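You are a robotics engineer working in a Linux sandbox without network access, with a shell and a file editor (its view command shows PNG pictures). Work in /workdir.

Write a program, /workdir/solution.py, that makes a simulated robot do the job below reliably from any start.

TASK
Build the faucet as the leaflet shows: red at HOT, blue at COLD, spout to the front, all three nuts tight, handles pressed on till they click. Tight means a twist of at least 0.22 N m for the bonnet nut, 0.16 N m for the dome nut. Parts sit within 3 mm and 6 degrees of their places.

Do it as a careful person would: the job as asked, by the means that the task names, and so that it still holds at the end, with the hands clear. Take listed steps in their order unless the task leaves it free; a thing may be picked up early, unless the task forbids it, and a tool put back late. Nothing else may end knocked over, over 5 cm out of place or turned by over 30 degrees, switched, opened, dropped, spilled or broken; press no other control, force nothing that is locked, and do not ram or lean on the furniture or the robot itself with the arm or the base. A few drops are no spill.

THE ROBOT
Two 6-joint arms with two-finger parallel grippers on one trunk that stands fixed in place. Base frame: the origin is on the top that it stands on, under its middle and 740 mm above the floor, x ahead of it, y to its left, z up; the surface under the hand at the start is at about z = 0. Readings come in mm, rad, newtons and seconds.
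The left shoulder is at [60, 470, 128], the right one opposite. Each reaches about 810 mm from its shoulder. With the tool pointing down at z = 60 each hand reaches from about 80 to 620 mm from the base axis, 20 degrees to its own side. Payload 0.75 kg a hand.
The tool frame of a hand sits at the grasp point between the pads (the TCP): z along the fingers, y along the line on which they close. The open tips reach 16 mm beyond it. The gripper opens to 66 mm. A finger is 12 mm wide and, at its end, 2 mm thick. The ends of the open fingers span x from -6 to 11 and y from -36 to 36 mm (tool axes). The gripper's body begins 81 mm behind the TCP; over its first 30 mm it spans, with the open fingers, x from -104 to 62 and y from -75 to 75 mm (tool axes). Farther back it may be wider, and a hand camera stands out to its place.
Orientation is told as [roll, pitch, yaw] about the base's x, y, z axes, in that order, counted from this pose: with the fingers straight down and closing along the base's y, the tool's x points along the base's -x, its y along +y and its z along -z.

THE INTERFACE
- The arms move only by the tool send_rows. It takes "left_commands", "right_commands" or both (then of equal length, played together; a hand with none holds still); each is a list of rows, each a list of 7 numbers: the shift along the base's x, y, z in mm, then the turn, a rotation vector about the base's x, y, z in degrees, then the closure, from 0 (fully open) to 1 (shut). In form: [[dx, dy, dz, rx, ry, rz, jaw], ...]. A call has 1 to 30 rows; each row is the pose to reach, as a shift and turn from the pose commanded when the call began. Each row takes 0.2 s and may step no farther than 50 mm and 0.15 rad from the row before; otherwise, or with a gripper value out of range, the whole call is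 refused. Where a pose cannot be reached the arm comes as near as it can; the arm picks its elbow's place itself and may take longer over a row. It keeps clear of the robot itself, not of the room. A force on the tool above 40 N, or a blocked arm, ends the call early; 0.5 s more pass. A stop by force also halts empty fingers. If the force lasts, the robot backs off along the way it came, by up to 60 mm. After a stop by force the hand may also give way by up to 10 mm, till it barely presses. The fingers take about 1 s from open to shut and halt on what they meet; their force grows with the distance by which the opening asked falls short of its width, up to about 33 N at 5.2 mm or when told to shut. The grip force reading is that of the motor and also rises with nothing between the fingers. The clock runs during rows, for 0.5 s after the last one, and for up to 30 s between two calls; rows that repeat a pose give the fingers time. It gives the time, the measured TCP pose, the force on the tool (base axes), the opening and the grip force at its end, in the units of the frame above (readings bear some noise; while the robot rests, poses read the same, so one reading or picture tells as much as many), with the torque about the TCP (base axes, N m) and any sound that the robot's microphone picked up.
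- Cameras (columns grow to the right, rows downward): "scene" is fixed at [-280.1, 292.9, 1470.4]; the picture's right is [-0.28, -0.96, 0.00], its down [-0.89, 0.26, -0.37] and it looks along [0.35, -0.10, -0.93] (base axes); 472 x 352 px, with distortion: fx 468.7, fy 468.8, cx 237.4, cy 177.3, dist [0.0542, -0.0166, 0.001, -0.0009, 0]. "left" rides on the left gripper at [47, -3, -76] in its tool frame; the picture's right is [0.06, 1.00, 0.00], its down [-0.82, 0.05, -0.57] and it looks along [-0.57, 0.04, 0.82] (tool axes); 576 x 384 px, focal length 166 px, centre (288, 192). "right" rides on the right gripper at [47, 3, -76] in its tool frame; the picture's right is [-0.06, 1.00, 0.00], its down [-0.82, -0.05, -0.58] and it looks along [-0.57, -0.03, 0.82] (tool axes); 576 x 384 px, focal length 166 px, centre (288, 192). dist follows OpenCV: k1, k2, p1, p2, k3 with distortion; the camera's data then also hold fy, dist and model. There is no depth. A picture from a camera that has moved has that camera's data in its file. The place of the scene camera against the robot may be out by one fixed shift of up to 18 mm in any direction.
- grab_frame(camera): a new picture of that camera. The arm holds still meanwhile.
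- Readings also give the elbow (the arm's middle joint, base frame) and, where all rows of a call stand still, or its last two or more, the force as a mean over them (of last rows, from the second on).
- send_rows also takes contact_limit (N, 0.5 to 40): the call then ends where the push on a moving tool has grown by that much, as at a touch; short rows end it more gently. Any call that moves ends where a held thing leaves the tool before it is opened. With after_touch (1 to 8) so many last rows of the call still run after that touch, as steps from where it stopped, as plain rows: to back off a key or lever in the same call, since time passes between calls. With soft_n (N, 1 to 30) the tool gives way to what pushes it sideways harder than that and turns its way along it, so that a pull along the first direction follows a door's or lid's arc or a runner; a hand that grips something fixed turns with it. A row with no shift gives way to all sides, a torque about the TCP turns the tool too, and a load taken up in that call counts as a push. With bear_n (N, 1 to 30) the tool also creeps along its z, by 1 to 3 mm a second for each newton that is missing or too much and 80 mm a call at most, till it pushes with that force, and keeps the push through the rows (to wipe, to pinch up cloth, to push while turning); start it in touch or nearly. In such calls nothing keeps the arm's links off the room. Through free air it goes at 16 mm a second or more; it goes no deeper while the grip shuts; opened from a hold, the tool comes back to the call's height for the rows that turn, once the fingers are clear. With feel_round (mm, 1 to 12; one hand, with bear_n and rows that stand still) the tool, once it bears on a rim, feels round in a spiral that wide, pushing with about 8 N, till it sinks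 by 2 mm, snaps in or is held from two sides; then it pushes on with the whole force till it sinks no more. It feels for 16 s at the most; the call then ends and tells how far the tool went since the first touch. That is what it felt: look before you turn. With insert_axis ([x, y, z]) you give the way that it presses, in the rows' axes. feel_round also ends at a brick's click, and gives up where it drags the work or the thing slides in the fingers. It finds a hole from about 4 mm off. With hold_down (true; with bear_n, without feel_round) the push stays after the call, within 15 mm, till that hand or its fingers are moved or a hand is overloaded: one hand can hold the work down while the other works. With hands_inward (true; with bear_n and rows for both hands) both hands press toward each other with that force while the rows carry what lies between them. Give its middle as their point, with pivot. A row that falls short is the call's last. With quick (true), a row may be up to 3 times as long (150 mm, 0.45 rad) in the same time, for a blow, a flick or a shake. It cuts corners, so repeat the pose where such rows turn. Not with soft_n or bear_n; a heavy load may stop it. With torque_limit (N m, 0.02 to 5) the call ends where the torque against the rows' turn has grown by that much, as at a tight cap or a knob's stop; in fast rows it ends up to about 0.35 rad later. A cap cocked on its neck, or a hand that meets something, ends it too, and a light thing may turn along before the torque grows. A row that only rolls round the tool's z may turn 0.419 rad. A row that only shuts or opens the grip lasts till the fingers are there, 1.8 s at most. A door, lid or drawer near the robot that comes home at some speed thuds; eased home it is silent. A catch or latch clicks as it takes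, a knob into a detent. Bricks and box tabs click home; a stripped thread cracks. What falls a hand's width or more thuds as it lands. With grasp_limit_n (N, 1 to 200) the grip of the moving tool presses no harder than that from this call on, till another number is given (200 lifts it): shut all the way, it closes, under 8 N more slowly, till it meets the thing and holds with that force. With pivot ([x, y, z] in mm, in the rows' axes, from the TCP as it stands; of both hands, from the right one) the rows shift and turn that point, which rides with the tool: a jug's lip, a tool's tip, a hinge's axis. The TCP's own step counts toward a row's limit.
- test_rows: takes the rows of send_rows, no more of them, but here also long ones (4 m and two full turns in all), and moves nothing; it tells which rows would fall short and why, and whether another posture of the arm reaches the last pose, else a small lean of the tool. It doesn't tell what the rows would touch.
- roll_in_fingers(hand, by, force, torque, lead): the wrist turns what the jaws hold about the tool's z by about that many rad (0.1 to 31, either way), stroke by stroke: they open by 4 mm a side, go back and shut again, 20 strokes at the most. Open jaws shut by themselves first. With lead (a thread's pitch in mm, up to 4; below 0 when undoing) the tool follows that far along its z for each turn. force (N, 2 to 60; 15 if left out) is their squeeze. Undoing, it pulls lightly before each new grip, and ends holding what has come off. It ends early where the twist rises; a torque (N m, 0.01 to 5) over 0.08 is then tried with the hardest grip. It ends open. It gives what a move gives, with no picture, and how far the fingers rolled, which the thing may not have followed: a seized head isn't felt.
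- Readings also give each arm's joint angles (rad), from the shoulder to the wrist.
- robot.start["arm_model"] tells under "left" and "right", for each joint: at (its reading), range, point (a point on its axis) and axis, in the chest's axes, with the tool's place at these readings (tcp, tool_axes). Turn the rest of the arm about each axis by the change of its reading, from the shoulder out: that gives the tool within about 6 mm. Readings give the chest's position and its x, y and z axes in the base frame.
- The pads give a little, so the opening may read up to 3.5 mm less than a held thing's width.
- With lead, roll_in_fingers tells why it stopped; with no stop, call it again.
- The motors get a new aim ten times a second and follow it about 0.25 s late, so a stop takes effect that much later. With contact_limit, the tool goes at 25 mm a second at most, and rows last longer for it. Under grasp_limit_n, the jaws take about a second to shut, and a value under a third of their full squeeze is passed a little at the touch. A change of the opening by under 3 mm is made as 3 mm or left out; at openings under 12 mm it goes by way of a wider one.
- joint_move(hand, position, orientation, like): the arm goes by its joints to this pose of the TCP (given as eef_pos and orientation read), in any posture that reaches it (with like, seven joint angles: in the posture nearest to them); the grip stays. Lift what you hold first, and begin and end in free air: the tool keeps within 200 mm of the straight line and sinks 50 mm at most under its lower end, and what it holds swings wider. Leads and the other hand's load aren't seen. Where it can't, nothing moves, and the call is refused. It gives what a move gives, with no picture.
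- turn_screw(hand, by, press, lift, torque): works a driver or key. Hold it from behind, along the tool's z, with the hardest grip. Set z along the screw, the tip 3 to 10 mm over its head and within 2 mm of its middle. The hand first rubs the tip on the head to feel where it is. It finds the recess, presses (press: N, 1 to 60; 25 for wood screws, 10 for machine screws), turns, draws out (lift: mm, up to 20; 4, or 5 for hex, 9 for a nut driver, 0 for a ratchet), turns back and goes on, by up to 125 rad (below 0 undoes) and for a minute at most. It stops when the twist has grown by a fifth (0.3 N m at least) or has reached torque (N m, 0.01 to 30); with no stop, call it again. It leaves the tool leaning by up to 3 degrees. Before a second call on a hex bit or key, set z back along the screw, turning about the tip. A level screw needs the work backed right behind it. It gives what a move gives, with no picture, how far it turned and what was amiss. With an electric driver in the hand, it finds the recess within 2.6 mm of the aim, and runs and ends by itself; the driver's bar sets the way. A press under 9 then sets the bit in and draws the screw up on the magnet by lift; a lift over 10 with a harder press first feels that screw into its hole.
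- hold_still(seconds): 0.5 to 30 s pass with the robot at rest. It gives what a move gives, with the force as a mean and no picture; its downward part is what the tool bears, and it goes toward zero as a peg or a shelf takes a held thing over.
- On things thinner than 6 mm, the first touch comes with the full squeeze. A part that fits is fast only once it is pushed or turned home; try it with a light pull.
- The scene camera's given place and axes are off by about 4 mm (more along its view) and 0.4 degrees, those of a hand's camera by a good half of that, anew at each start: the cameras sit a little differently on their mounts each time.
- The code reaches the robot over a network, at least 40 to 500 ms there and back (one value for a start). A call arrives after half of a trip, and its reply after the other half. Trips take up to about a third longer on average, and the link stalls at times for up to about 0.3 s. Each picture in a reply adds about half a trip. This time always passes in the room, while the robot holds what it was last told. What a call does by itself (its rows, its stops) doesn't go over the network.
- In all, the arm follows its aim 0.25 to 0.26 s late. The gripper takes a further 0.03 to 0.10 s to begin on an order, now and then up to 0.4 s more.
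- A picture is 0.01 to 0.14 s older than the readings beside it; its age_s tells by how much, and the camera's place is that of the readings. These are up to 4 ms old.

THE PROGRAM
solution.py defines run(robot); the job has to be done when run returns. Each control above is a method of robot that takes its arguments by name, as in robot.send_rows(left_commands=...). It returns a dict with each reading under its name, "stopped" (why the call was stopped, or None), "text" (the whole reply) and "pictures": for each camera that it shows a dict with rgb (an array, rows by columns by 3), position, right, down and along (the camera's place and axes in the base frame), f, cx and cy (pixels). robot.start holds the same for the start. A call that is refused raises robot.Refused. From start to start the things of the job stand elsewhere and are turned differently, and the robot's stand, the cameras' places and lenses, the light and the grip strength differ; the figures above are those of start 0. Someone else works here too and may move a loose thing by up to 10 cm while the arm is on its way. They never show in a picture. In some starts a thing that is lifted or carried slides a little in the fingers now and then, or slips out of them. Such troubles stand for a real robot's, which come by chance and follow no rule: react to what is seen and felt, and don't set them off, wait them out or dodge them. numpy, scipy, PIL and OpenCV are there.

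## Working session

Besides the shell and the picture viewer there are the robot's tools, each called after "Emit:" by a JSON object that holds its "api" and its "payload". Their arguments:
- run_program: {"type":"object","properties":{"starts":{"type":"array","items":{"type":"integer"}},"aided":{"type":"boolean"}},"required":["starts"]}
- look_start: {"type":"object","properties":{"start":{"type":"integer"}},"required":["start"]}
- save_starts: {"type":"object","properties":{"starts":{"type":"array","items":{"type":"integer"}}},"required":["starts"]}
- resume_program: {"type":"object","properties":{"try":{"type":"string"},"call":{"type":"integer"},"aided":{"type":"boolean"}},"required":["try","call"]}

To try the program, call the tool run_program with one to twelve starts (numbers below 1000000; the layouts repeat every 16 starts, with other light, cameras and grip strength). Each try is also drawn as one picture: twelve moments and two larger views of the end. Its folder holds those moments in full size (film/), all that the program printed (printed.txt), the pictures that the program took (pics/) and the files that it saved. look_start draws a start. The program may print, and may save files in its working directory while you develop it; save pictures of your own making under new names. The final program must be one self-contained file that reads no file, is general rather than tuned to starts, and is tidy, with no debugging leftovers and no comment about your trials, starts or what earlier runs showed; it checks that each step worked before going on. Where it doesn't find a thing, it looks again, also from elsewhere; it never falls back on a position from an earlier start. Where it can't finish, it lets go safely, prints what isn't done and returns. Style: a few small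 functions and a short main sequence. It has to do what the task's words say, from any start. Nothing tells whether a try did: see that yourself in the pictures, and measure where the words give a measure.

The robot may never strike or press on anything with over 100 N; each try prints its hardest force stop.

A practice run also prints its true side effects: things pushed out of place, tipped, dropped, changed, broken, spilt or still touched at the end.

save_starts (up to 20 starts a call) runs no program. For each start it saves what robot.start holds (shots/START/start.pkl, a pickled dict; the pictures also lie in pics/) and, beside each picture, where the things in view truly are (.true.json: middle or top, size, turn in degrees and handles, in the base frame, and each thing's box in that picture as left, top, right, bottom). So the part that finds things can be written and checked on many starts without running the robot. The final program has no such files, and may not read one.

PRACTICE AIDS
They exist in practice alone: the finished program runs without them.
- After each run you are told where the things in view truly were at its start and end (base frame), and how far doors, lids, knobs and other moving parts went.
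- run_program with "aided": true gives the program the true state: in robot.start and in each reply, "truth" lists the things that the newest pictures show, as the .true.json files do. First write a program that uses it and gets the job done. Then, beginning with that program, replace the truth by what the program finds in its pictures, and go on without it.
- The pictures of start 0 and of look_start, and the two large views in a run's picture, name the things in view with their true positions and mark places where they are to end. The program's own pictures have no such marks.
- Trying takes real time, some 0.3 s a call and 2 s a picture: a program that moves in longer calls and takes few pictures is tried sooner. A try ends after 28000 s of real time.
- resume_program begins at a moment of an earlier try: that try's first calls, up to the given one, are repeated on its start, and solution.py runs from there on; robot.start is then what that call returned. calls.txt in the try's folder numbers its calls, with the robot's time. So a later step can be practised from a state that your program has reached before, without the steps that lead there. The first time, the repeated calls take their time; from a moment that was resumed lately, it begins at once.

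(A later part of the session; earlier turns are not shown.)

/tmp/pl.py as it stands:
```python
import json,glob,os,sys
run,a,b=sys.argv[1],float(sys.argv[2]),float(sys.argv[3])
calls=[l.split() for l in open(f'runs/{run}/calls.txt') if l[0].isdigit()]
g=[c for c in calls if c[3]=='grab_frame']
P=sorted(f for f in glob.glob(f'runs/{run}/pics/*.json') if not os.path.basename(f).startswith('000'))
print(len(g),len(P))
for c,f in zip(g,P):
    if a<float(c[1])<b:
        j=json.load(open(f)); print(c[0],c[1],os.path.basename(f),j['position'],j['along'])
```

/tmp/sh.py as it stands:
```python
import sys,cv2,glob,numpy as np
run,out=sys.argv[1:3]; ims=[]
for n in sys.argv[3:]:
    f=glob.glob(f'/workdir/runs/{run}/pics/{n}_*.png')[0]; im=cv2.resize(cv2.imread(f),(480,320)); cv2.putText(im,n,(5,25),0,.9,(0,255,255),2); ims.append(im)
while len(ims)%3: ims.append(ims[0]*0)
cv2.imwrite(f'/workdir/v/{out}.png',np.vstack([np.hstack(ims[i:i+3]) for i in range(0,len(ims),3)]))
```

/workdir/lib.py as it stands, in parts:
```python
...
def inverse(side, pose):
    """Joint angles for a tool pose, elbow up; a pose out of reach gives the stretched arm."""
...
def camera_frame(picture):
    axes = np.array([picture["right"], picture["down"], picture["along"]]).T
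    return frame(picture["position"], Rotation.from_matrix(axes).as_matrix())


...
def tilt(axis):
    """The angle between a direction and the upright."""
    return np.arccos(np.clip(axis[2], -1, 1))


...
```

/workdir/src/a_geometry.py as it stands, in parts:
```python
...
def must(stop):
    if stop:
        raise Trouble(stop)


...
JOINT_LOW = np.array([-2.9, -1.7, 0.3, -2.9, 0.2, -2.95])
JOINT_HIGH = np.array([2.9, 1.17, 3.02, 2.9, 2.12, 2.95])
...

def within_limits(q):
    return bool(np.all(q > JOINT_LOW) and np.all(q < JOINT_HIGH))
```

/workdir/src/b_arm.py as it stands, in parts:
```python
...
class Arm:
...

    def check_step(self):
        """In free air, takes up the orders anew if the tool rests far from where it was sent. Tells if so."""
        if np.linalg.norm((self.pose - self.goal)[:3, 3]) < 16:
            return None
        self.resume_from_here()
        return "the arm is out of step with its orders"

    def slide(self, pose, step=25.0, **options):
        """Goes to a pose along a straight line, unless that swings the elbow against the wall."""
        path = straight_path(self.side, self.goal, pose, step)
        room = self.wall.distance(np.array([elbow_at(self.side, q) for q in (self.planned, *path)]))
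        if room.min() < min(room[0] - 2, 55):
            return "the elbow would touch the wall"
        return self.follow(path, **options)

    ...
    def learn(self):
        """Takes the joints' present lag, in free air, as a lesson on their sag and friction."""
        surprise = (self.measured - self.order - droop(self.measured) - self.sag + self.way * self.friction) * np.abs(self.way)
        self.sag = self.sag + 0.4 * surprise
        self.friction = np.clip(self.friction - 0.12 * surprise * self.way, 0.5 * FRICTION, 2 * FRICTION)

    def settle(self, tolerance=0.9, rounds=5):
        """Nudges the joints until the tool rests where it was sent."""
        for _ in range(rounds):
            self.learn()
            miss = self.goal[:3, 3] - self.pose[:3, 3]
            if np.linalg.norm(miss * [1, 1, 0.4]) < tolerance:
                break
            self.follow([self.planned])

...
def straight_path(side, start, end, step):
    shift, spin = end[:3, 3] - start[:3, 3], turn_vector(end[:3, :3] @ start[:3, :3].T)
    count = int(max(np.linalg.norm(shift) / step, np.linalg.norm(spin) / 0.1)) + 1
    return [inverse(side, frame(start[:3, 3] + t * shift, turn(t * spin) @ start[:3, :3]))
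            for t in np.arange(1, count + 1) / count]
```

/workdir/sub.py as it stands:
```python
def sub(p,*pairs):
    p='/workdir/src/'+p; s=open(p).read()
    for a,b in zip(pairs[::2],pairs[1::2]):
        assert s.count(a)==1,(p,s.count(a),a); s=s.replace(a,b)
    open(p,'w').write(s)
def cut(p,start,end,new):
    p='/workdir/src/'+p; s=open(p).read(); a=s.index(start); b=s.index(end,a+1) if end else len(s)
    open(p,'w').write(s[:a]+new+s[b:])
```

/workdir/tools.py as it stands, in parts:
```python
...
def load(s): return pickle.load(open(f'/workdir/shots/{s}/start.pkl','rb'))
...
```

View /workdir/v/a.png

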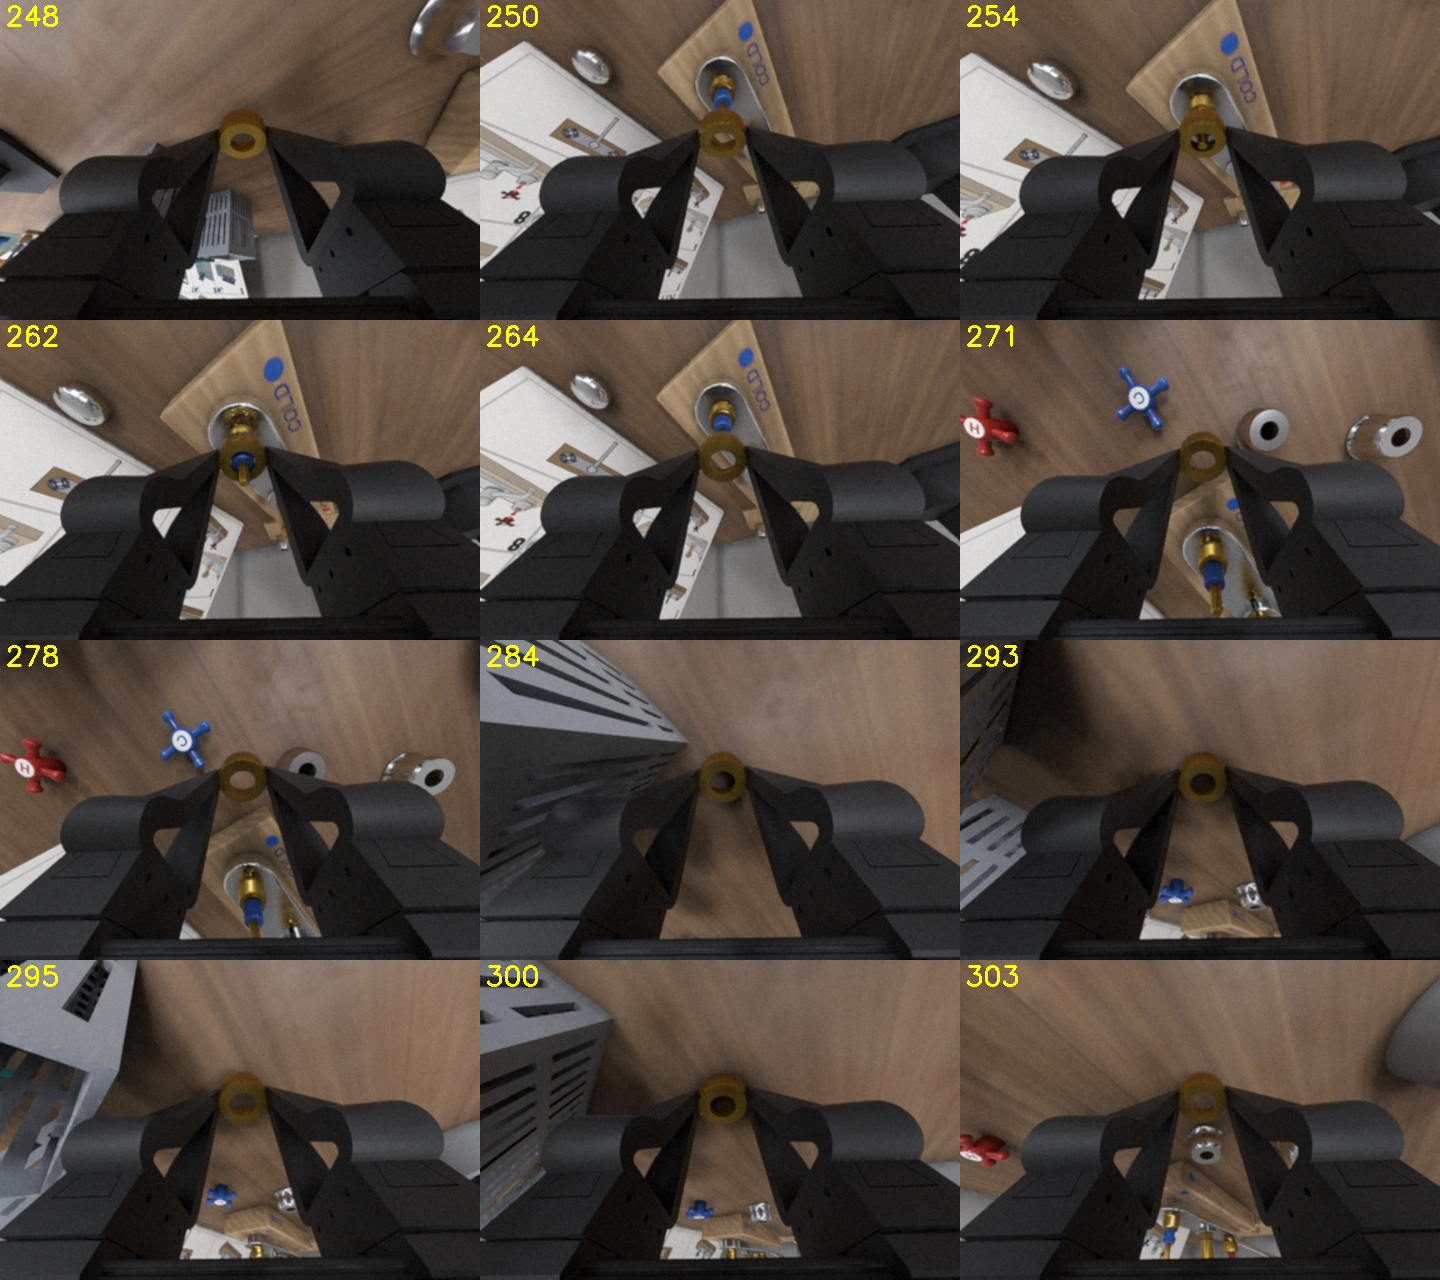

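```bash
cd /workdir && cat > /tmp/q.py <<'E'
import json,glob,os,sys
from lib import *
np.set_printoptions(precision=2,suppress=True,linewidth=200)
run,a,b=sys.argv[1],int(sys.argv[2]),int(sys.argv[3])
def mount(s):
    sg=1 if s=='left' else -1
    return camera_frame(dict(position=[47,-3*sg,-76],right=[.06*sg,1,0],down=[-.82,.05*sg,-.57],along=[-.57,.035*sg,.82]))
for f in sorted(glob.glob(f'runs/{run}/pics/*.json')):
    n,s=os.path.basename(f)[:-5].split('_')
    if a<=int(n)<=b:
        t=camera_frame(json.load(open(f)))@np.linalg.inv(mount(s)); print(n,s,t[:3,3],'tilt %.0f'%np.degrees(tilt(-t[:3,2])),inverse(s,t))
E
./py /tmp/q.py 031_start305 236 304; sed -n 214,262p runs/031_start305/calls.txt | tr '\n' ';'
```

```text
237 right [ 203.6  -141.81   76.78] tilt 14 [ 1.29  0.15  1.93 -0.27  1.13  1.9 ]
239 right [ 212.58 -146.16   49.63] tilt 14 [ 1.27  0.19  1.98 -0.29  1.04  1.9 ]
248 right [ 217.52 -146.48   58.04] tilt 15 [ 1.26  0.18  1.96 -0.29  1.07  1.89]
250 right [352.65  64.08 149.32] tilt 16 [ 1.07  0.81  0.59  0.01  1.47 -0.01]
254 right [349.7   63.74 111.45] tilt 15 [ 1.07  0.78  0.77  0.01  1.32 -0.  ]
262 right [349.48  63.02  95.9 ] tilt 16 [ 1.07  0.77  0.85  0.    1.25 -0.01]
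264 right [350.5   63.11 141.07] tilt 15 [ 1.07  0.81  0.62  0.    1.45 -0.01]
271 right [310.44 -11.11  78.26] tilt 19 [ 1.06  1.05  0.37  0.02  2.04 -0.01]
278 right [298.69 -28.84  78.62] tilt 18 [ 1.07  0.84  0.78  0.02  1.83 -0.01]
284 right [ 169.56 -276.04   22.59] tilt 13 [ 1.07 -0.01  2.37 -0.02  1.02 -0.01]
293 right [ 191.13 -227.13   16.6 ] tilt 4 [ 1.07 -0.03  2.39  0.01  0.71 -0.01]
295 right [ 187.61 -236.85   43.31] tilt 4 [ 1.07 -0.13  2.39  0.01  0.8  -0.01]
300 right [ 163.79 -279.18   16.31] tilt 9 [ 1.07 -0.25  2.65  0.    0.59 -0.04]
303 right [195.74 -77.6   55.33] tilt 5 [ 1.24  0.27  1.82 -0.01  0.97  0.18]
214 429.3 s send_rows;215 429.4 s grab_frame;216 430.9 s send_rows;217 432.7 s send_rows;218 433.8 s send_rows;219 433.9 s grab_frame;220 435.8 s send_rows;221 437.1 s send_rows;222 438.4 s send_rows;223 439.6 s send_rows;224 441.1 s send_rows;225 442.5 s send_rows;226 442.7 s grab_frame;227 446.4 s send_rows;228 446.5 s grab_frame;229 449.1 s send_rows;230 453.2 s send_rows;231 454.3 s send_rows;232 455.3 s send_rows;233 456.4 s send_rows;234 457.5 s send_rows;235 457.6 s grab_frame;236 462.0 s send_rows;237 463.3 s send_rows;238 464.4 s send_rows;239 465.5 s send_rows;240 466.5 s send_rows;241 466.7 s grab_frame;242 471.0 s send_rows;243 472.1 s send_rows;244 473.1 s send_rows;245 474.5 s send_rows;246 476.2 s send_rows;247 476.3 s grab_frame;248 483.3 s send_rows;249 487.1 s send_rows;250 491.2 s send_rows;251 495.3 s send_rows;252 499.2 s send_rows;253 503.1 s send_rows;254 506.7 s send_rows;255 506.9 s grab_frame;256 510.9 s send_rows;257 511.0 s grab_frame;258 512.6 s send_rows;259 514.0 s send_rows;260 514.5 s grab_frame;261 525.5 s send_rows;262 525.7 s grab_frame;
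```

```bash
cd /workdir && python3 /tmp/pl.py 031_start309 880 1700 | cut -c1-75
```

```text
192 192
468 882.2 516_left.json [295.3, 149.5, 244.5] [-0.1021, 0.0269, -0.9944]
469 883.2 517_left.json [295.3, 149.5, 244.3] [-0.1025, 0.027, -0.9944]
471 886.4 519_left.json [296.3, 149.5, 271.8] [-0.1049, 0.0349, -0.9939]
477 893.9 525_left.json [320.0, 148.7, 263.7] [-0.3311, 0.0391, -0.9428]
480 897.1 528_left.json [315.5, 148.5, 264.2] [-0.3349, 0.0452, -0.9412]
482 899.4 530_left.json [315.6, 148.8, 264.4] [-0.3348, 0.0455, -0.9412]
484 901.7 532_left.json [313.7, 147.2, 260.5] [-0.3146, 0.0473, -0.9481]
486 904.1 534_left.json [313.4, 147.6, 259.0] [-0.3123, 0.0452, -0.9489]
488 906.5 536_left.json [312.8, 148.3, 255.4] [-0.3112, 0.0439, -0.9493]
490 908.9 538_left.json [312.6, 147.9, 253.1] [-0.3125, 0.0415, -0.949]
492 911.5 540_left.json [312.6, 148.8, 248.2] [-0.3133, 0.0461, -0.9486]
494 914.1 543_left.json [311.9, 149.6, 242.4] [-0.3101, 0.0412, -0.9498]
496 916.7 545_left.json [312.8, 148.1, 237.7] [-0.3145, 0.0468, -0.9481]
497 917.7 546_left.json [312.8, 148.1, 237.5] [-0.3149, 0.0471, -0.9479]
500 923.4 549_left.json [312.1, 148.7, 301.3] [-0.3146, 0.0506, -0.9479]
502 952.9 551_left.json [178.5, 110.7, 170.7] [-0.1711, 0.0606, -0.9834]
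511 967.4 561_left.json [77.5, 150.9, 249.5] [0.4764, -0.2655, -0.8382]
513 974.5 563_left.json [203.8, 103.4, 242.7] [-0.5957, 0.1387, -0.7912]
516 990.5 566_left.json [78.7, 116.2, 144.9] [0.7106, 0.0737, -0.6997]
518 992.6 568_left.json [85.4, 116.6, 118.0] [0.7111, 0.068, -0.6998]
524 1001.2 574_left.json [90.3, 117.2, 145.9] [0.7098, 0.066, -0.7013]
526 1005.4 576_left.json [230.2, 154.4, 262.3] [0.5405, 0.0029, -0.8413]
531 1011.3 581_left.json [232.5, 151.4, 247.3] [0.5245, 0.0012, -0.8514]
533 1013.5 584_left.json [231.5, 151.0, 247.9] [0.5199, -0.0001, -0.8542]
537 1017.9 588_left.json [232.7, 150.5, 247.9] [0.5119, 0.0079, -0.8591]
539 1020.5 590_left.json [234.8, 149.4, 242.7] [0.4987, 0.0046, -0.8667]
541 1022.9 592_left.json [235.4, 149.9, 240.8] [0.4963, 0.0051, -0.8681]
543 1025.3 594_left.json [234.9, 150.6, 237.4] [0.4945, 0.0077, -0.8691]
545 1027.6 596_left.json [235.1, 150.5, 235.6] [0.4969, 0.0045, -0.8679]
547 1030.2 598_left.json [234.9, 150.8, 230.2] [0.4987, 0.0031, -0.8668]
549 1032.7 600_left.json [234.5, 151.8, 224.4] [0.4951, 0.005, -0.8688]
551 1035.2 602_left.json [235.4, 151.8, 219.9] [0.4955, 0.0059, -0.8686]
552 1036.4 603_left.json [235.6, 151.4, 219.5] [0.4963, 0.0101, -0.8681]
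557 1043.3 608_left.json [256.4, 151.9, 241.7] [0.5492, -0.0037, -0.8357]
573 1063.7 624_left.json [263.1, 149.1, 241.7] [0.5664, -0.0059, -0.8241]
575 1069.7 627_left.json [384.9, 250.6, 235.3] [-0.1408, -0.5903, -0.7948]
578 1088.6 630_right.json [547.2, -77.1, 160.6] [-0.2091, -0.2778, -0.9376]
580 1090.4 632_right.json [552.1, -72.7, 133.8] [-0.2085, -0.2766, -0.9381]
589 1101.2 641_right.json [555.8, -67.2, 133.1] [-0.2181, -0.2908, -0.9316]
592 1109.6 644_right.json [147.3, -29.5, 148.1] [0.2036, -0.2605, -0.9437]
602 1131.7 655_left.json [129.7, -12.4, 147.6] [0.394, -0.409, -0.8231]
604 1133.5 657_left.json [130.5, -12.8, 121.7] [0.3992, -0.4135, -0.8183]
614 1145.5 667_left.json [128.3, -6.3, 134.6] [0.3947, -0.3945, -0.8299]
616 1152.2 669_left.json [311.4, 140.1, 242.6] [0.5206, 0.1525, -0.84]
621 1157.6 674_left.json [309.4, 138.5, 229.3] [0.5202, 0.1508, -0.8406]
626 1163.4 679_left.json [308.9, 140.7, 222.4] [0.5271, 0.1416, -0.8379]
631 1170.1 684_left.json [258.7, 126.8, 286.7] [0.5265, 0.1458, -0.8376]
634 1176.2 687_left.json [376.9, 111.4, 264.8] [-0.2971, 0.4848, -0.8226]
643 1203.1 697_left.json [378.0, 113.3, 219.3] [-0.3053, 0.493, -0.8147]
653 1230.4 707_left.json [378.0, 113.3, 220.6] [-0.2994, 0.4795, -0.8249]
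663 1260.8 718_left.json [375.6, 112.5, 219.3] [-0.2996, 0.4839, -0.8223]
672 1286.8 727_left.json [378.1, 114.2, 215.5] [-0.3028, 0.4832, -0.8215]
682 1313.8 737_left.json [377.3, 113.9, 216.9] [-0.299, 0.4805, -0.8245]
692 1341.6 748_left.json [377.5, 113.1, 213.7] [-0.2989, 0.4813, -0.824]
707 1365.0 763_left.json [325.3, 248.9, 283.8] [0.1631, -0.5695, -0.8056]
710 1374.8 766_right.json [417.0, -220.4, 147.0] [0.3404, 0.4588, -0.8207]
712 1376.6 768_right.json [419.2, -221.4, 119.1] [0.3294, 0.4699, -0.819]
719 1385.5 775_right.json [418.7, -221.5, 130.7] [0.3221, 0.469, -0.8223]
721 1391.5 777_right.json [130.7, -9.8, 135.9] [0.3721, -0.4437, -0.8153]
733 1415.5 790_left.json [125.5, -9.0, 155.1] [0.3965, -0.3868, -0.8326]
735 1417.4 792_left.json [127.1, -9.6, 126.2] [0.403, -0.3916, -0.8272]
743 1427.2 800_left.json [128.8, -10.4, 138.3] [0.3911, -0.3901, -0.8336]
746 1436.0 803_left.json [327.7, 220.3, 230.7] [0.3571, 0.4071, -0.8407]
751 1441.6 808_left.json [325.1, 221.1, 215.8] [0.3627, 0.4036, -0.84]
758 1450.4 815_left.json [325.1, 221.0, 193.7] [0.3606, 0.4088, -0.8383]
763 1457.5 820_left.json [269.6, 203.9, 264.9] [0.4563, 0.2918, -0.8406]
778 1481.5 836_right.json [347.2, -173.5, 130.9] [-0.0971, 0.7603, -0.6423]
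780 1483.3 838_right.json [348.1, -165.1, 106.8] [-0.0922, 0.7638, -0.6389]
786 1490.9 844_right.json [346.9, -160.9, 117.7] [-0.101, 0.7612, -0.6406]
788 1495.7 846_right.json [307.7, 4.9, 205.0] [0.543, 0.5124, -0.6652]
793 1501.3 851_right.json [310.0, 3.1, 197.7] [0.5485, 0.5197, -0.6551]
798 1506.5 856_right.json [309.2, 2.1, 199.0] [0.55, 0.5196, -0.6539]
806 1518.0 864_right.json [308.9, 2.4, 177.9] [0.5522, 0.5251, -0.6477]
812 1531.8 870_left.json [282.4, 115.3, 259.4] [0.3963, -0.4018, -0.8255]
828 1554.4 887_left.json [283.0, 220.4, 238.7] [0.398, -0.4024, -0.8244]
830 1560.4 889_left.json [438.0, 204.7, 234.6] [-0.5037, -0.3366, -0.7957]
833 1571.4 892_left.json [308.9, 66.5, 240.5] [0.2281, 0.4958, -0.8379]
```

View /workdir/runs/031_start309/film.png

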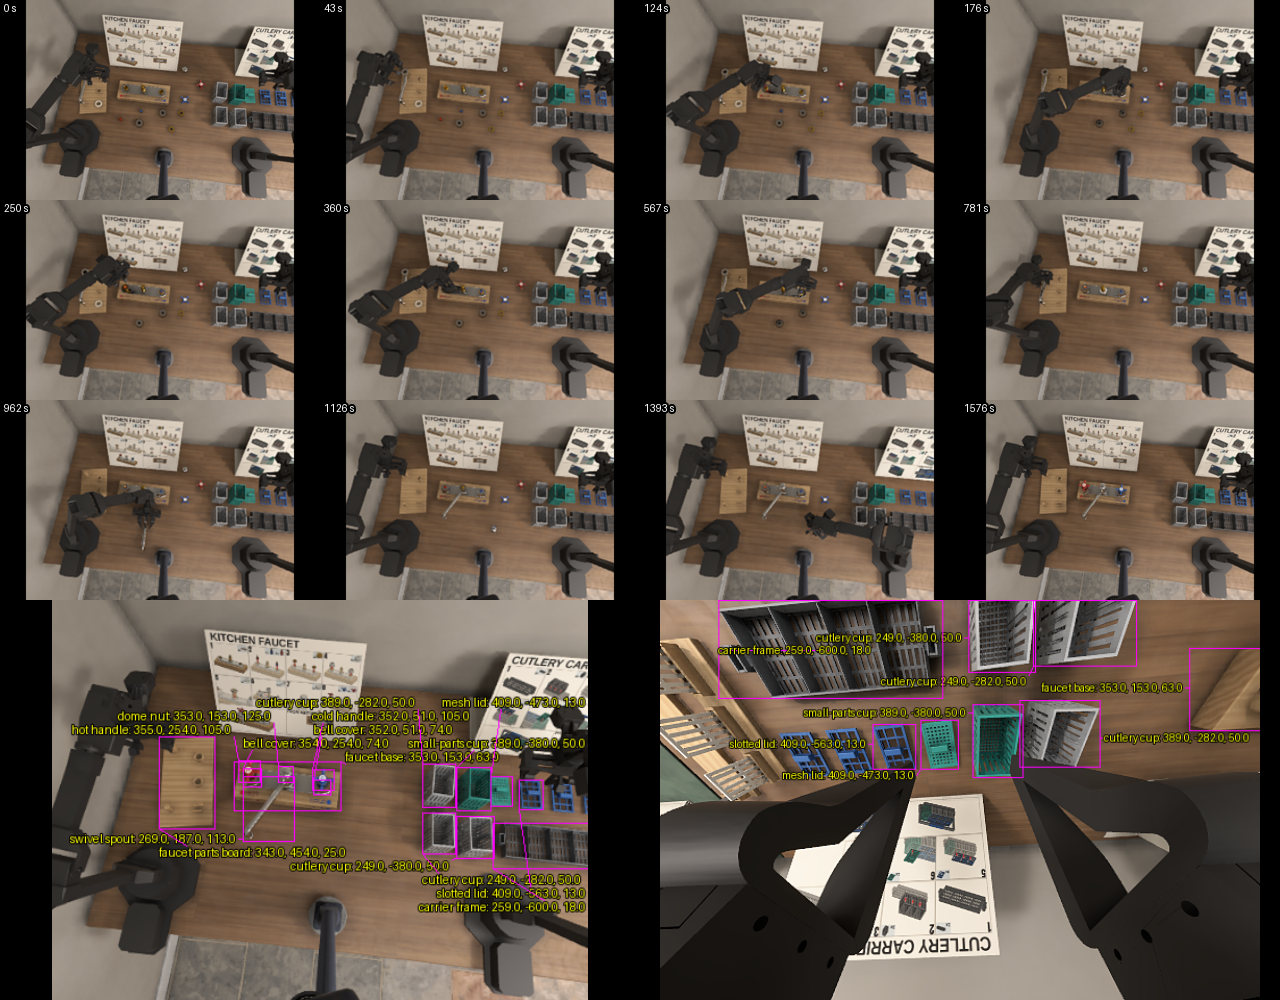

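```bash
cd /workdir && python3 /tmp/pl.py 031_start309 770 884 | cut -c1-75; python3 /tmp/sh.py 031_start309 a 516 528 546 576 588 603 608 624 627 887 889 892
```

```text
192 192
386 775.0 431_left.json [317.4, 488.7, 183.5] [0.5677, 0.0959, -0.8176]
388 777.1 433_left.json [317.5, 489.2, 152.7] [0.5626, 0.0973, -0.821]
393 784.8 439_left.json [320.2, 489.3, 181.4] [0.5609, 0.0959, -0.8224]
395 792.3 441_left.json [230.6, 151.5, 260.7] [0.5425, 0.0052, -0.8401]
402 800.6 448_left.json [234.2, 152.2, 247.6] [0.5126, 0.0001, -0.8587]
405 803.9 451_left.json [236.9, 152.2, 248.6] [0.4866, -0.001, -0.8737]
407 806.5 453_left.json [239.2, 151.5, 246.1] [0.4724, -0.0029, -0.8814]
409 808.9 455_left.json [238.7, 151.5, 243.2] [0.4677, 0.006, -0.8838]
411 811.4 457_left.json [238.2, 151.7, 238.7] [0.4687, 0.0063, -0.8834]
413 813.8 459_left.json [238.2, 151.4, 238.3] [0.4703, 0.004, -0.8825]
415 816.4 461_left.json [238.1, 151.3, 232.4] [0.4713, 0.0031, -0.882]
417 818.9 463_left.json [238.4, 150.6, 226.9] [0.4719, 0.004, -0.8817]
418 820.0 464_left.json [238.4, 150.6, 226.7] [0.4718, 0.0042, -0.8817]
420 823.8 467_left.json [238.2, 150.8, 264.6] [0.4709, -0.0046, -0.8822]
424 829.0 471_left.json [263.9, 147.2, 261.6] [0.2375, 0.0342, -0.9708]
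426 831.5 473_left.json [266.5, 147.0, 259.3] [0.2232, 0.0348, -0.9742]
428 833.8 475_left.json [266.8, 147.9, 256.8] [0.2156, 0.0346, -0.9759]
430 836.1 477_left.json [267.1, 147.6, 254.1] [0.2155, 0.0357, -0.9759]
432 838.5 479_left.json [266.7, 147.8, 250.4] [0.2155, 0.037, -0.9758]
434 841.0 481_left.json [266.6, 147.8, 246.1] [0.2195, 0.0326, -0.975]
436 843.6 483_left.json [266.7, 148.2, 240.6] [0.2176, 0.0325, -0.9755]
438 846.1 485_left.json [266.7, 147.5, 235.8] [0.2185, 0.0347, -0.9752]
439 847.1 486_left.json [266.7, 147.5, 235.6] [0.2181, 0.0352, -0.9753]
441 850.7 488_left.json [265.9, 146.3, 271.9] [0.2207, 0.0318, -0.9749]
447 857.9 494_left.json [281.4, 146.8, 267.8] [0.0535, 0.0351, -0.998]
450 861.1 497_left.json [291.9, 148.5, 266.8] [-0.0355, 0.0338, -0.9988]
456 867.7 504_left.json [291.1, 148.7, 266.0] [-0.0489, 0.0346, -0.9982]
458 870.2 506_left.json [295.2, 150.2, 263.3] [-0.1018, 0.0259, -0.9945]
460 872.5 508_left.json [294.6, 150.5, 261.9] [-0.1081, 0.0307, -0.9937]
462 874.8 510_left.json [295.0, 150.3, 256.8] [-0.0978, 0.0255, -0.9949]
464 877.1 512_left.json [295.2, 150.3, 254.5] [-0.0986, 0.0266, -0.9948]
466 879.6 514_left.json [295.1, 149.7, 250.3] [-0.1003, 0.027, -0.9946]
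468 882.2 516_left.json [295.3, 149.5, 244.5] [-0.1021, 0.0269, -0.9944]
469 883.2 517_left.json [295.3, 149.5, 244.3] [-0.1025, 0.027, -0.9944]
```

View /workdir/v/a.png

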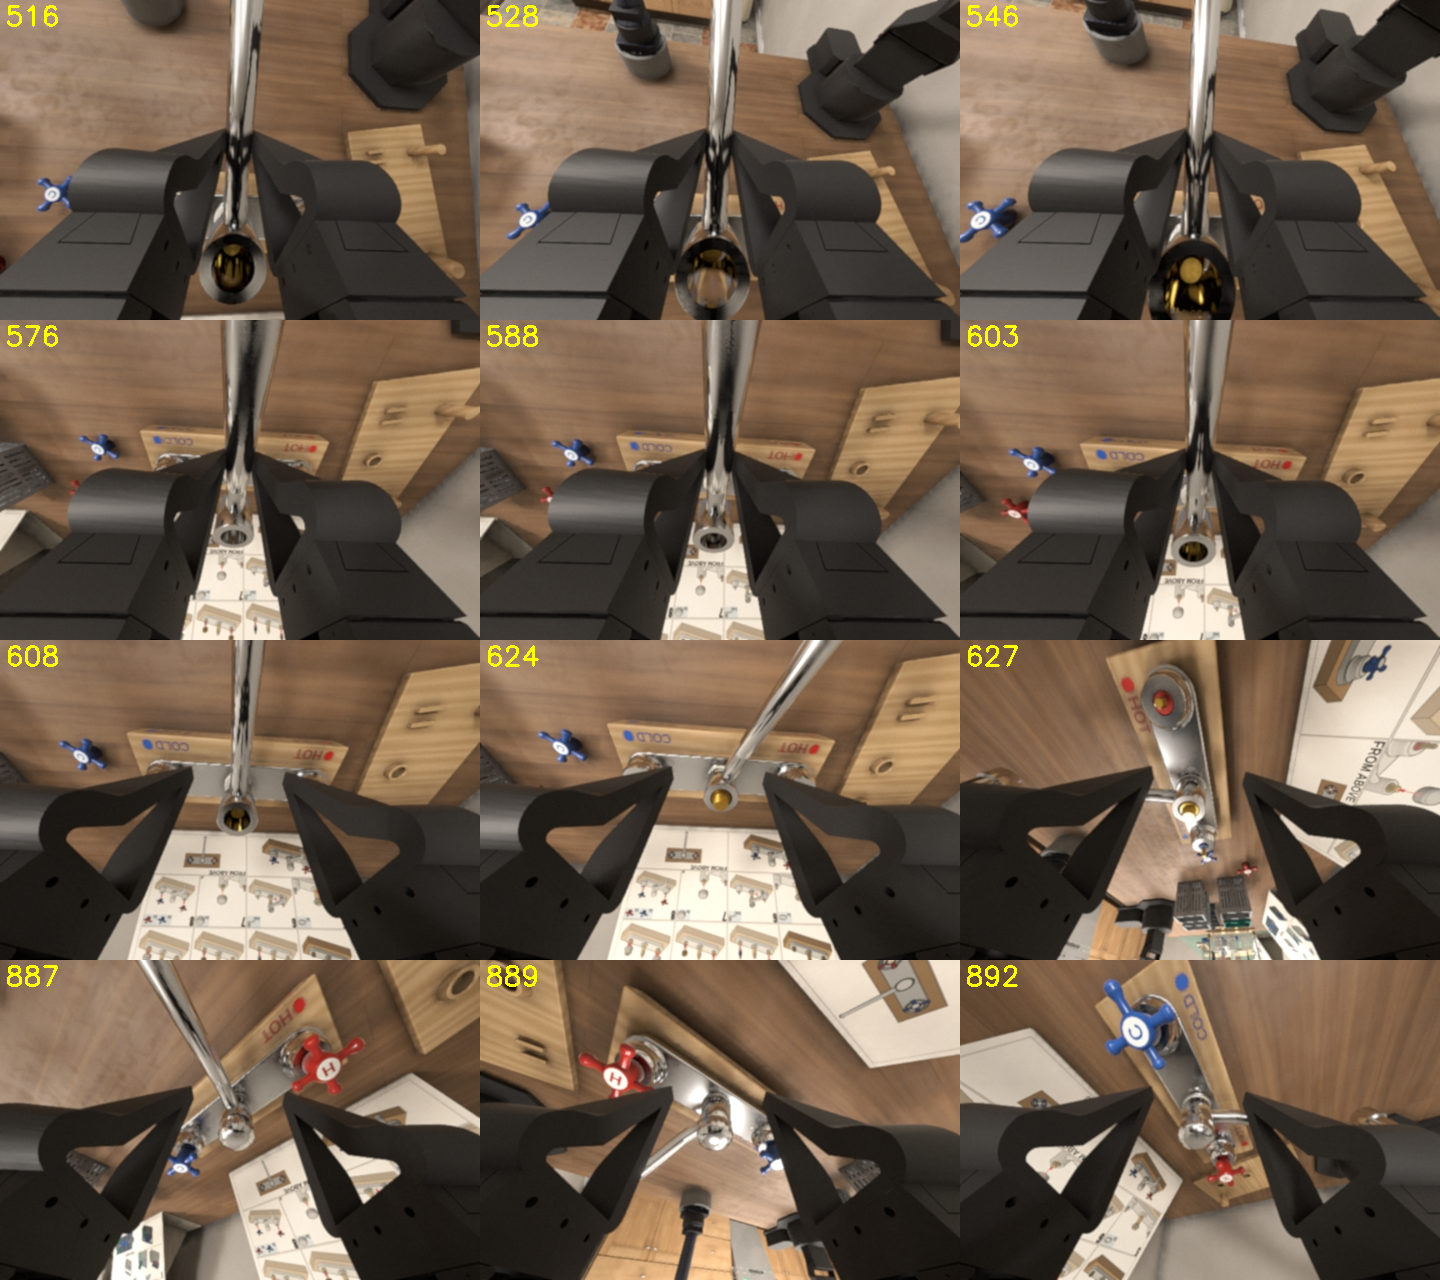

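```bash
cd /workdir && cat off.py && python3 - <<'E'
from sub import *
sub('b_arm.py','''    def check_step(self):
        """In free air, takes up the orders anew if the tool rests far from where it was sent. Tells if so."""
        if np.linalg.norm((self.pose - self.goal)[:3, 3]) < 16:
''','''    def check_step(self, tolerance=16.0):
        """In free air, takes up the orders anew if the tool rests far from where it was sent. Tells if so."""
        if np.linalg.norm((self.pose - self.goal)[:3, 3]) < tolerance:
''','''        """Goes to a pose along a straight line, unless that swings the elbow against the wall."""
        path = straight_path(self.side, self.goal, pose, step)
''','''        """Goes to a pose along a straight line, unless that leaves the joints' ranges or swings the elbow against the wall."""
        path = straight_path(self.side, self.goal, pose, step)
        if max(map(past_limits, path)) > max(past_limits(self.planned), 0) + 0.05:
            return "the pose is out of reach"
''','''        self.sag = self.sag + 0.4 * surprise
''','''        self.sag = np.clip(self.sag + 0.4 * surprise, -0.035, 0.035)
''','''        for _ in range(rounds):
            self.learn()
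''','''        for _ in range(rounds):
            must(self.check_step(24))
            self.learn()
''')
sub('a_geometry.py','''def within_limits(q):
    return bool(np.all(q > JOINT_LOW) and np.all(q < JOINT_HIGH))
''','''def past_limits(q):
    """By how much a posture goes beyond the range of a joint; below zero where it does not."""
    return np.maximum(JOINT_LOW - q, q - JOINT_HIGH).max()
''')
E
grep -n "within_limits\|JOINT_LOW\|\.settle(\|\.slide(" src/*.py | cut -c1-190; python3 - <<'E'
import pickle
from tools import load
s=load(0)
for side in('left','right'):
    m=s['arm_model'][side]; print(side,[j['range'] for j in (m['joints'] if isinstance(m,dict) and 'joints' in m else m)] if 1 else m)
E
```

```text
"""offline helpers: rebuild Views from a run's log"""
from lib import *
from tools import *
np.set_printoptions(precision=1,suppress=True,linewidth=200)
class FakeRobot:
    def __init__(s,start): s.start=start
def replay(run):
    D=pickle.load(open(f'/workdir/runs/{run}/log.pkl','rb'))
    rb=FakeRobot(D['start']); arms={s:Arm(rb,s) for s in('left','right')}
    for n in D['notes']:
        if n[1]=='errors':
            arms[n[2]].errors=n[3]
            if len(n)>4: arms[n[2]].mount=n[4]
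    tags={n[0]-1:n[3] for n in D['notes'] if n[1]=='view'}
    views=[]; files=iter(sorted((p for p in glob.glob(f'/workdir/runs/{run}/pics/*.png') if int(p.split('/')[-1].split('_')[0])>0),key=lambda p:int(p.split('/')[-1].split('_')[0])))
    for i,(name,kw,r) in enumerate(D['log']):
        if name=='grab_frame':
            p=r['pictures'][kw['camera']]
            if p['rgb'] is None: p['rgb']=np.ascontiguousarray(cv2.imread(next(files))[...,::-1])
            if kw['camera']=='scene': continue
            a=arms[kw['camera']]; v=View(a,r['pictures'][a.side]); v.tag=tags.get(i,''); v.call=i+1; v.truth=r.get('truth'); views.append(v)
        elif name!='test_rows':
            for a in arms.values(): a.reply=r
    for a in arms.values():
        vs=[v for v in views if v.arm is a][:len(TOURS[a.side])]
        if vs: a.table_tint=table_tint(vs); a.white=white_level(vs)
    return D,arms,views
def crop(v,P,half,size=400,img=None):
    """undistorted virtual-camera crop centred on point P, upright; half = half width in mm"""
    P=np.array(P,float); z=unit(P-v.eye); x=unit(np.cross(z,UP)) if abs(z[2])<0.97 else unit(np.cross(z,-v.camera[:3,1])); y=np.cross(z,x)
    g=np.linspace(-half,half,size); G=P+g[None,:,None]*x+g[:,None,None]*y
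    px=v.project(G).astype(np.float32)
    im=cv2.remap(v.rgb if img is None else img,px[...,0],px[...,1],cv2.INTER_CUBIC)
    def to(Q):
        d=np.asarray(Q,float)-v.eye; d=d*((P-v.eye)@z/(d@z))[...,None]+v.eye-P
        return (np.stack([d@x,d@y],-1)+half)/(2*half)*(size-1)
    return im,to
def overlay(v,shape,pose,P,half,size=450,col=(0,255,0)):
    im,to=crop(v,P,half,size); im=im.copy()
    eye=apply(np.linalg.inv(pose),v.eye); p,d=shape.edges(eye,1.5)
    st=np.geomspace(1.2,120,22); vis=(shape.distance(p[:,None]+unit(eye-p)[:,None]*st[:,None]).min(1)>-0.25)&(shape.distance(p)>-.4)
    for x,y in to(apply(pose,p[vis])): cv2.circle(im,(int(round(x)),int(round(y))),0,col,-1); cv2.circle(im,(int(round(x))+1,int(round(y))),0,col,-1)
    return im
TOURLOG={int(p.split('start')[1])%16:p.split('/')[-1] for p in glob.glob('/workdir/runs/00[89]_start*')}
def true_pose(t):
    n={'faucet base':'base','swivel spout':'spout'}.get(t['name'],t['name'])
    if n not in SHAPES: return None
    c=t['centre']; z=t['foot_top_z'][0]; a=turn_z(np.radians(t['yaw']))
    if n=='spout':
        a=turn_z(np.radians(t['yaw']-90)); return Thing(n,frame(np.array([c[0],c[1],z])-a@[91,0,0],a))
    return Thing(n,frame([c[0],c[1],z],a))
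COLS=np.array([(255,0,0),(0,0,255),(255,210,0),(170,170,170),(0,170,0),(70,30,0)],np.float32)
def paintim(p): return np.clip(p@COLS,0,255).astype(np.uint8)
def tourviews(s):
    D,arms,views=replay(TOURLOG[s])
    for a,(e,m) in zip((arms['left'],arms['right']),pickle.load(open(f'/workdir/cal/cal{s}.pkl','rb'))): a.errors=e; a.mount=m
    for v in views: v.locate()
    return arms,views
src/a_geometry.py:106:JOINT_LOW = np.array([-2.9, -1.7, 0.3, -2.9, 0.2, -2.95])
src/a_geometry.py:136:    return np.maximum(JOINT_LOW - q, q - JOINT_HIGH).max()
src/e_plan.py:29:    return q if within_limits(q) and q[2] > STRETCHED else None
src/e_plan.py:77:        costs[able] += 10 * np.maximum(0.2 - np.minimum(postures - JOINT_LOW, JOINT_HIGH - postures).min((1, 2)), 0)
src/e_plan.py:304:        if all(np.all((q > JOINT_LOW - 0.1) & (q < JOINT_HIGH + 0.1)) for q in stops[1:]):
src/g_hands.py:15:            must(arm.slide(backed(arm.goal, 25)))
src/g_hands.py:17:        must(arm.slide(backed(part.pose @ grasp, back), step=10))
src/g_hands.py:18:    arm.settle(1.2, 3)
src/g_hands.py:19:    must(arm.slide(part.pose @ grasp, step=3))
src/g_hands.py:20:    arm.settle(1.4, 2)
src/g_hands.py:22:        must(arm.slide(shifted(arm.goal, -4 * UP), step=1.5))
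src/g_hands.py:42:        must(arm.slide(shifted(arm.goal, aside / slant * UP), step=2))
src/g_hands.py:60:    must(arm.slide(shifted(arm.goal, (50 if held.name == "spout" else 35) * UP), step=8))
src/g_hands.py:79:    must(arm.slide(backed(arm.goal, 50), step=12))
src/g_hands.py:93:    must(arm.slide(tool_for(held, move, 9), step=12))
src/g_hands.py:94:    arm.settle(2, 2)
src/g_hands.py:96:        must(arm.slide(tool_for(held, move, lift), step=1.5))
src/g_hands.py:124:        must(arm.slide(tool_for(held, move, kind.clear + 6 - kind.home)))
src/g_hands.py:125:        arm.settle(2, 2)
src/g_hands.py:127:        must(arm.slide(tool_for(held, move, kind.entry + 4 - kind.home), step=6))
src/g_hands.py:128:        arm.settle(0.7, 4)
src/g_hands.py:160:        must(arm.slide(pose, step=2))
src/g_hands.py:180:        must(arm.slide(shifted(arm.goal, (kind.clear + 14 - kind.home - offset[2] + arm.lag) * UP), step=5))
src/g_hands.py:208:            arm.slide(shifted(arm.goal, 30 * UP), step=6)
src/g_hands.py:213:        arm.slide(shifted(arm.goal, -apply(arm.goal @ held.pose, held.shape.points)[:, 2].min() * UP), step=5, contact_limit=8)
src/g_hands.py:279:    free &= within_limits(np.r_[q[:5], 0]) and q[2] > STRETCHED
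src/g_hands.py:322:        must(arm.slide(forward(arm.side, np.r_[inverse(arm.side, grip_pose())[:5], start]), step=8))
src/g_hands.py:323:        arm.settle(1.1, 3)
src/g_hands.py:344:    must(arm.slide(near))
src/g_hands.py:345:    arm.settle(1, 3)
src/g_hands.py:348:        stop = arm.slide(shifted(arm.goal, (-3 if arm.push < limit - 12 else -1.5) * UP), step=1.6)
src/g_hands.py:350:    must(arm.slide(high, step=8))
src/g_hands.py:359:    must(arm.slide(tool, step=10))
src/g_hands.py:360:    arm.settle(1.2, 3)
src/g_hands.py:363:    arm.slide(change @ start, step=2)Traceback (most recent call last):
  File "<stdin>", line 5, in <module>
TypeError: string indices must be integers, not 'str'
```

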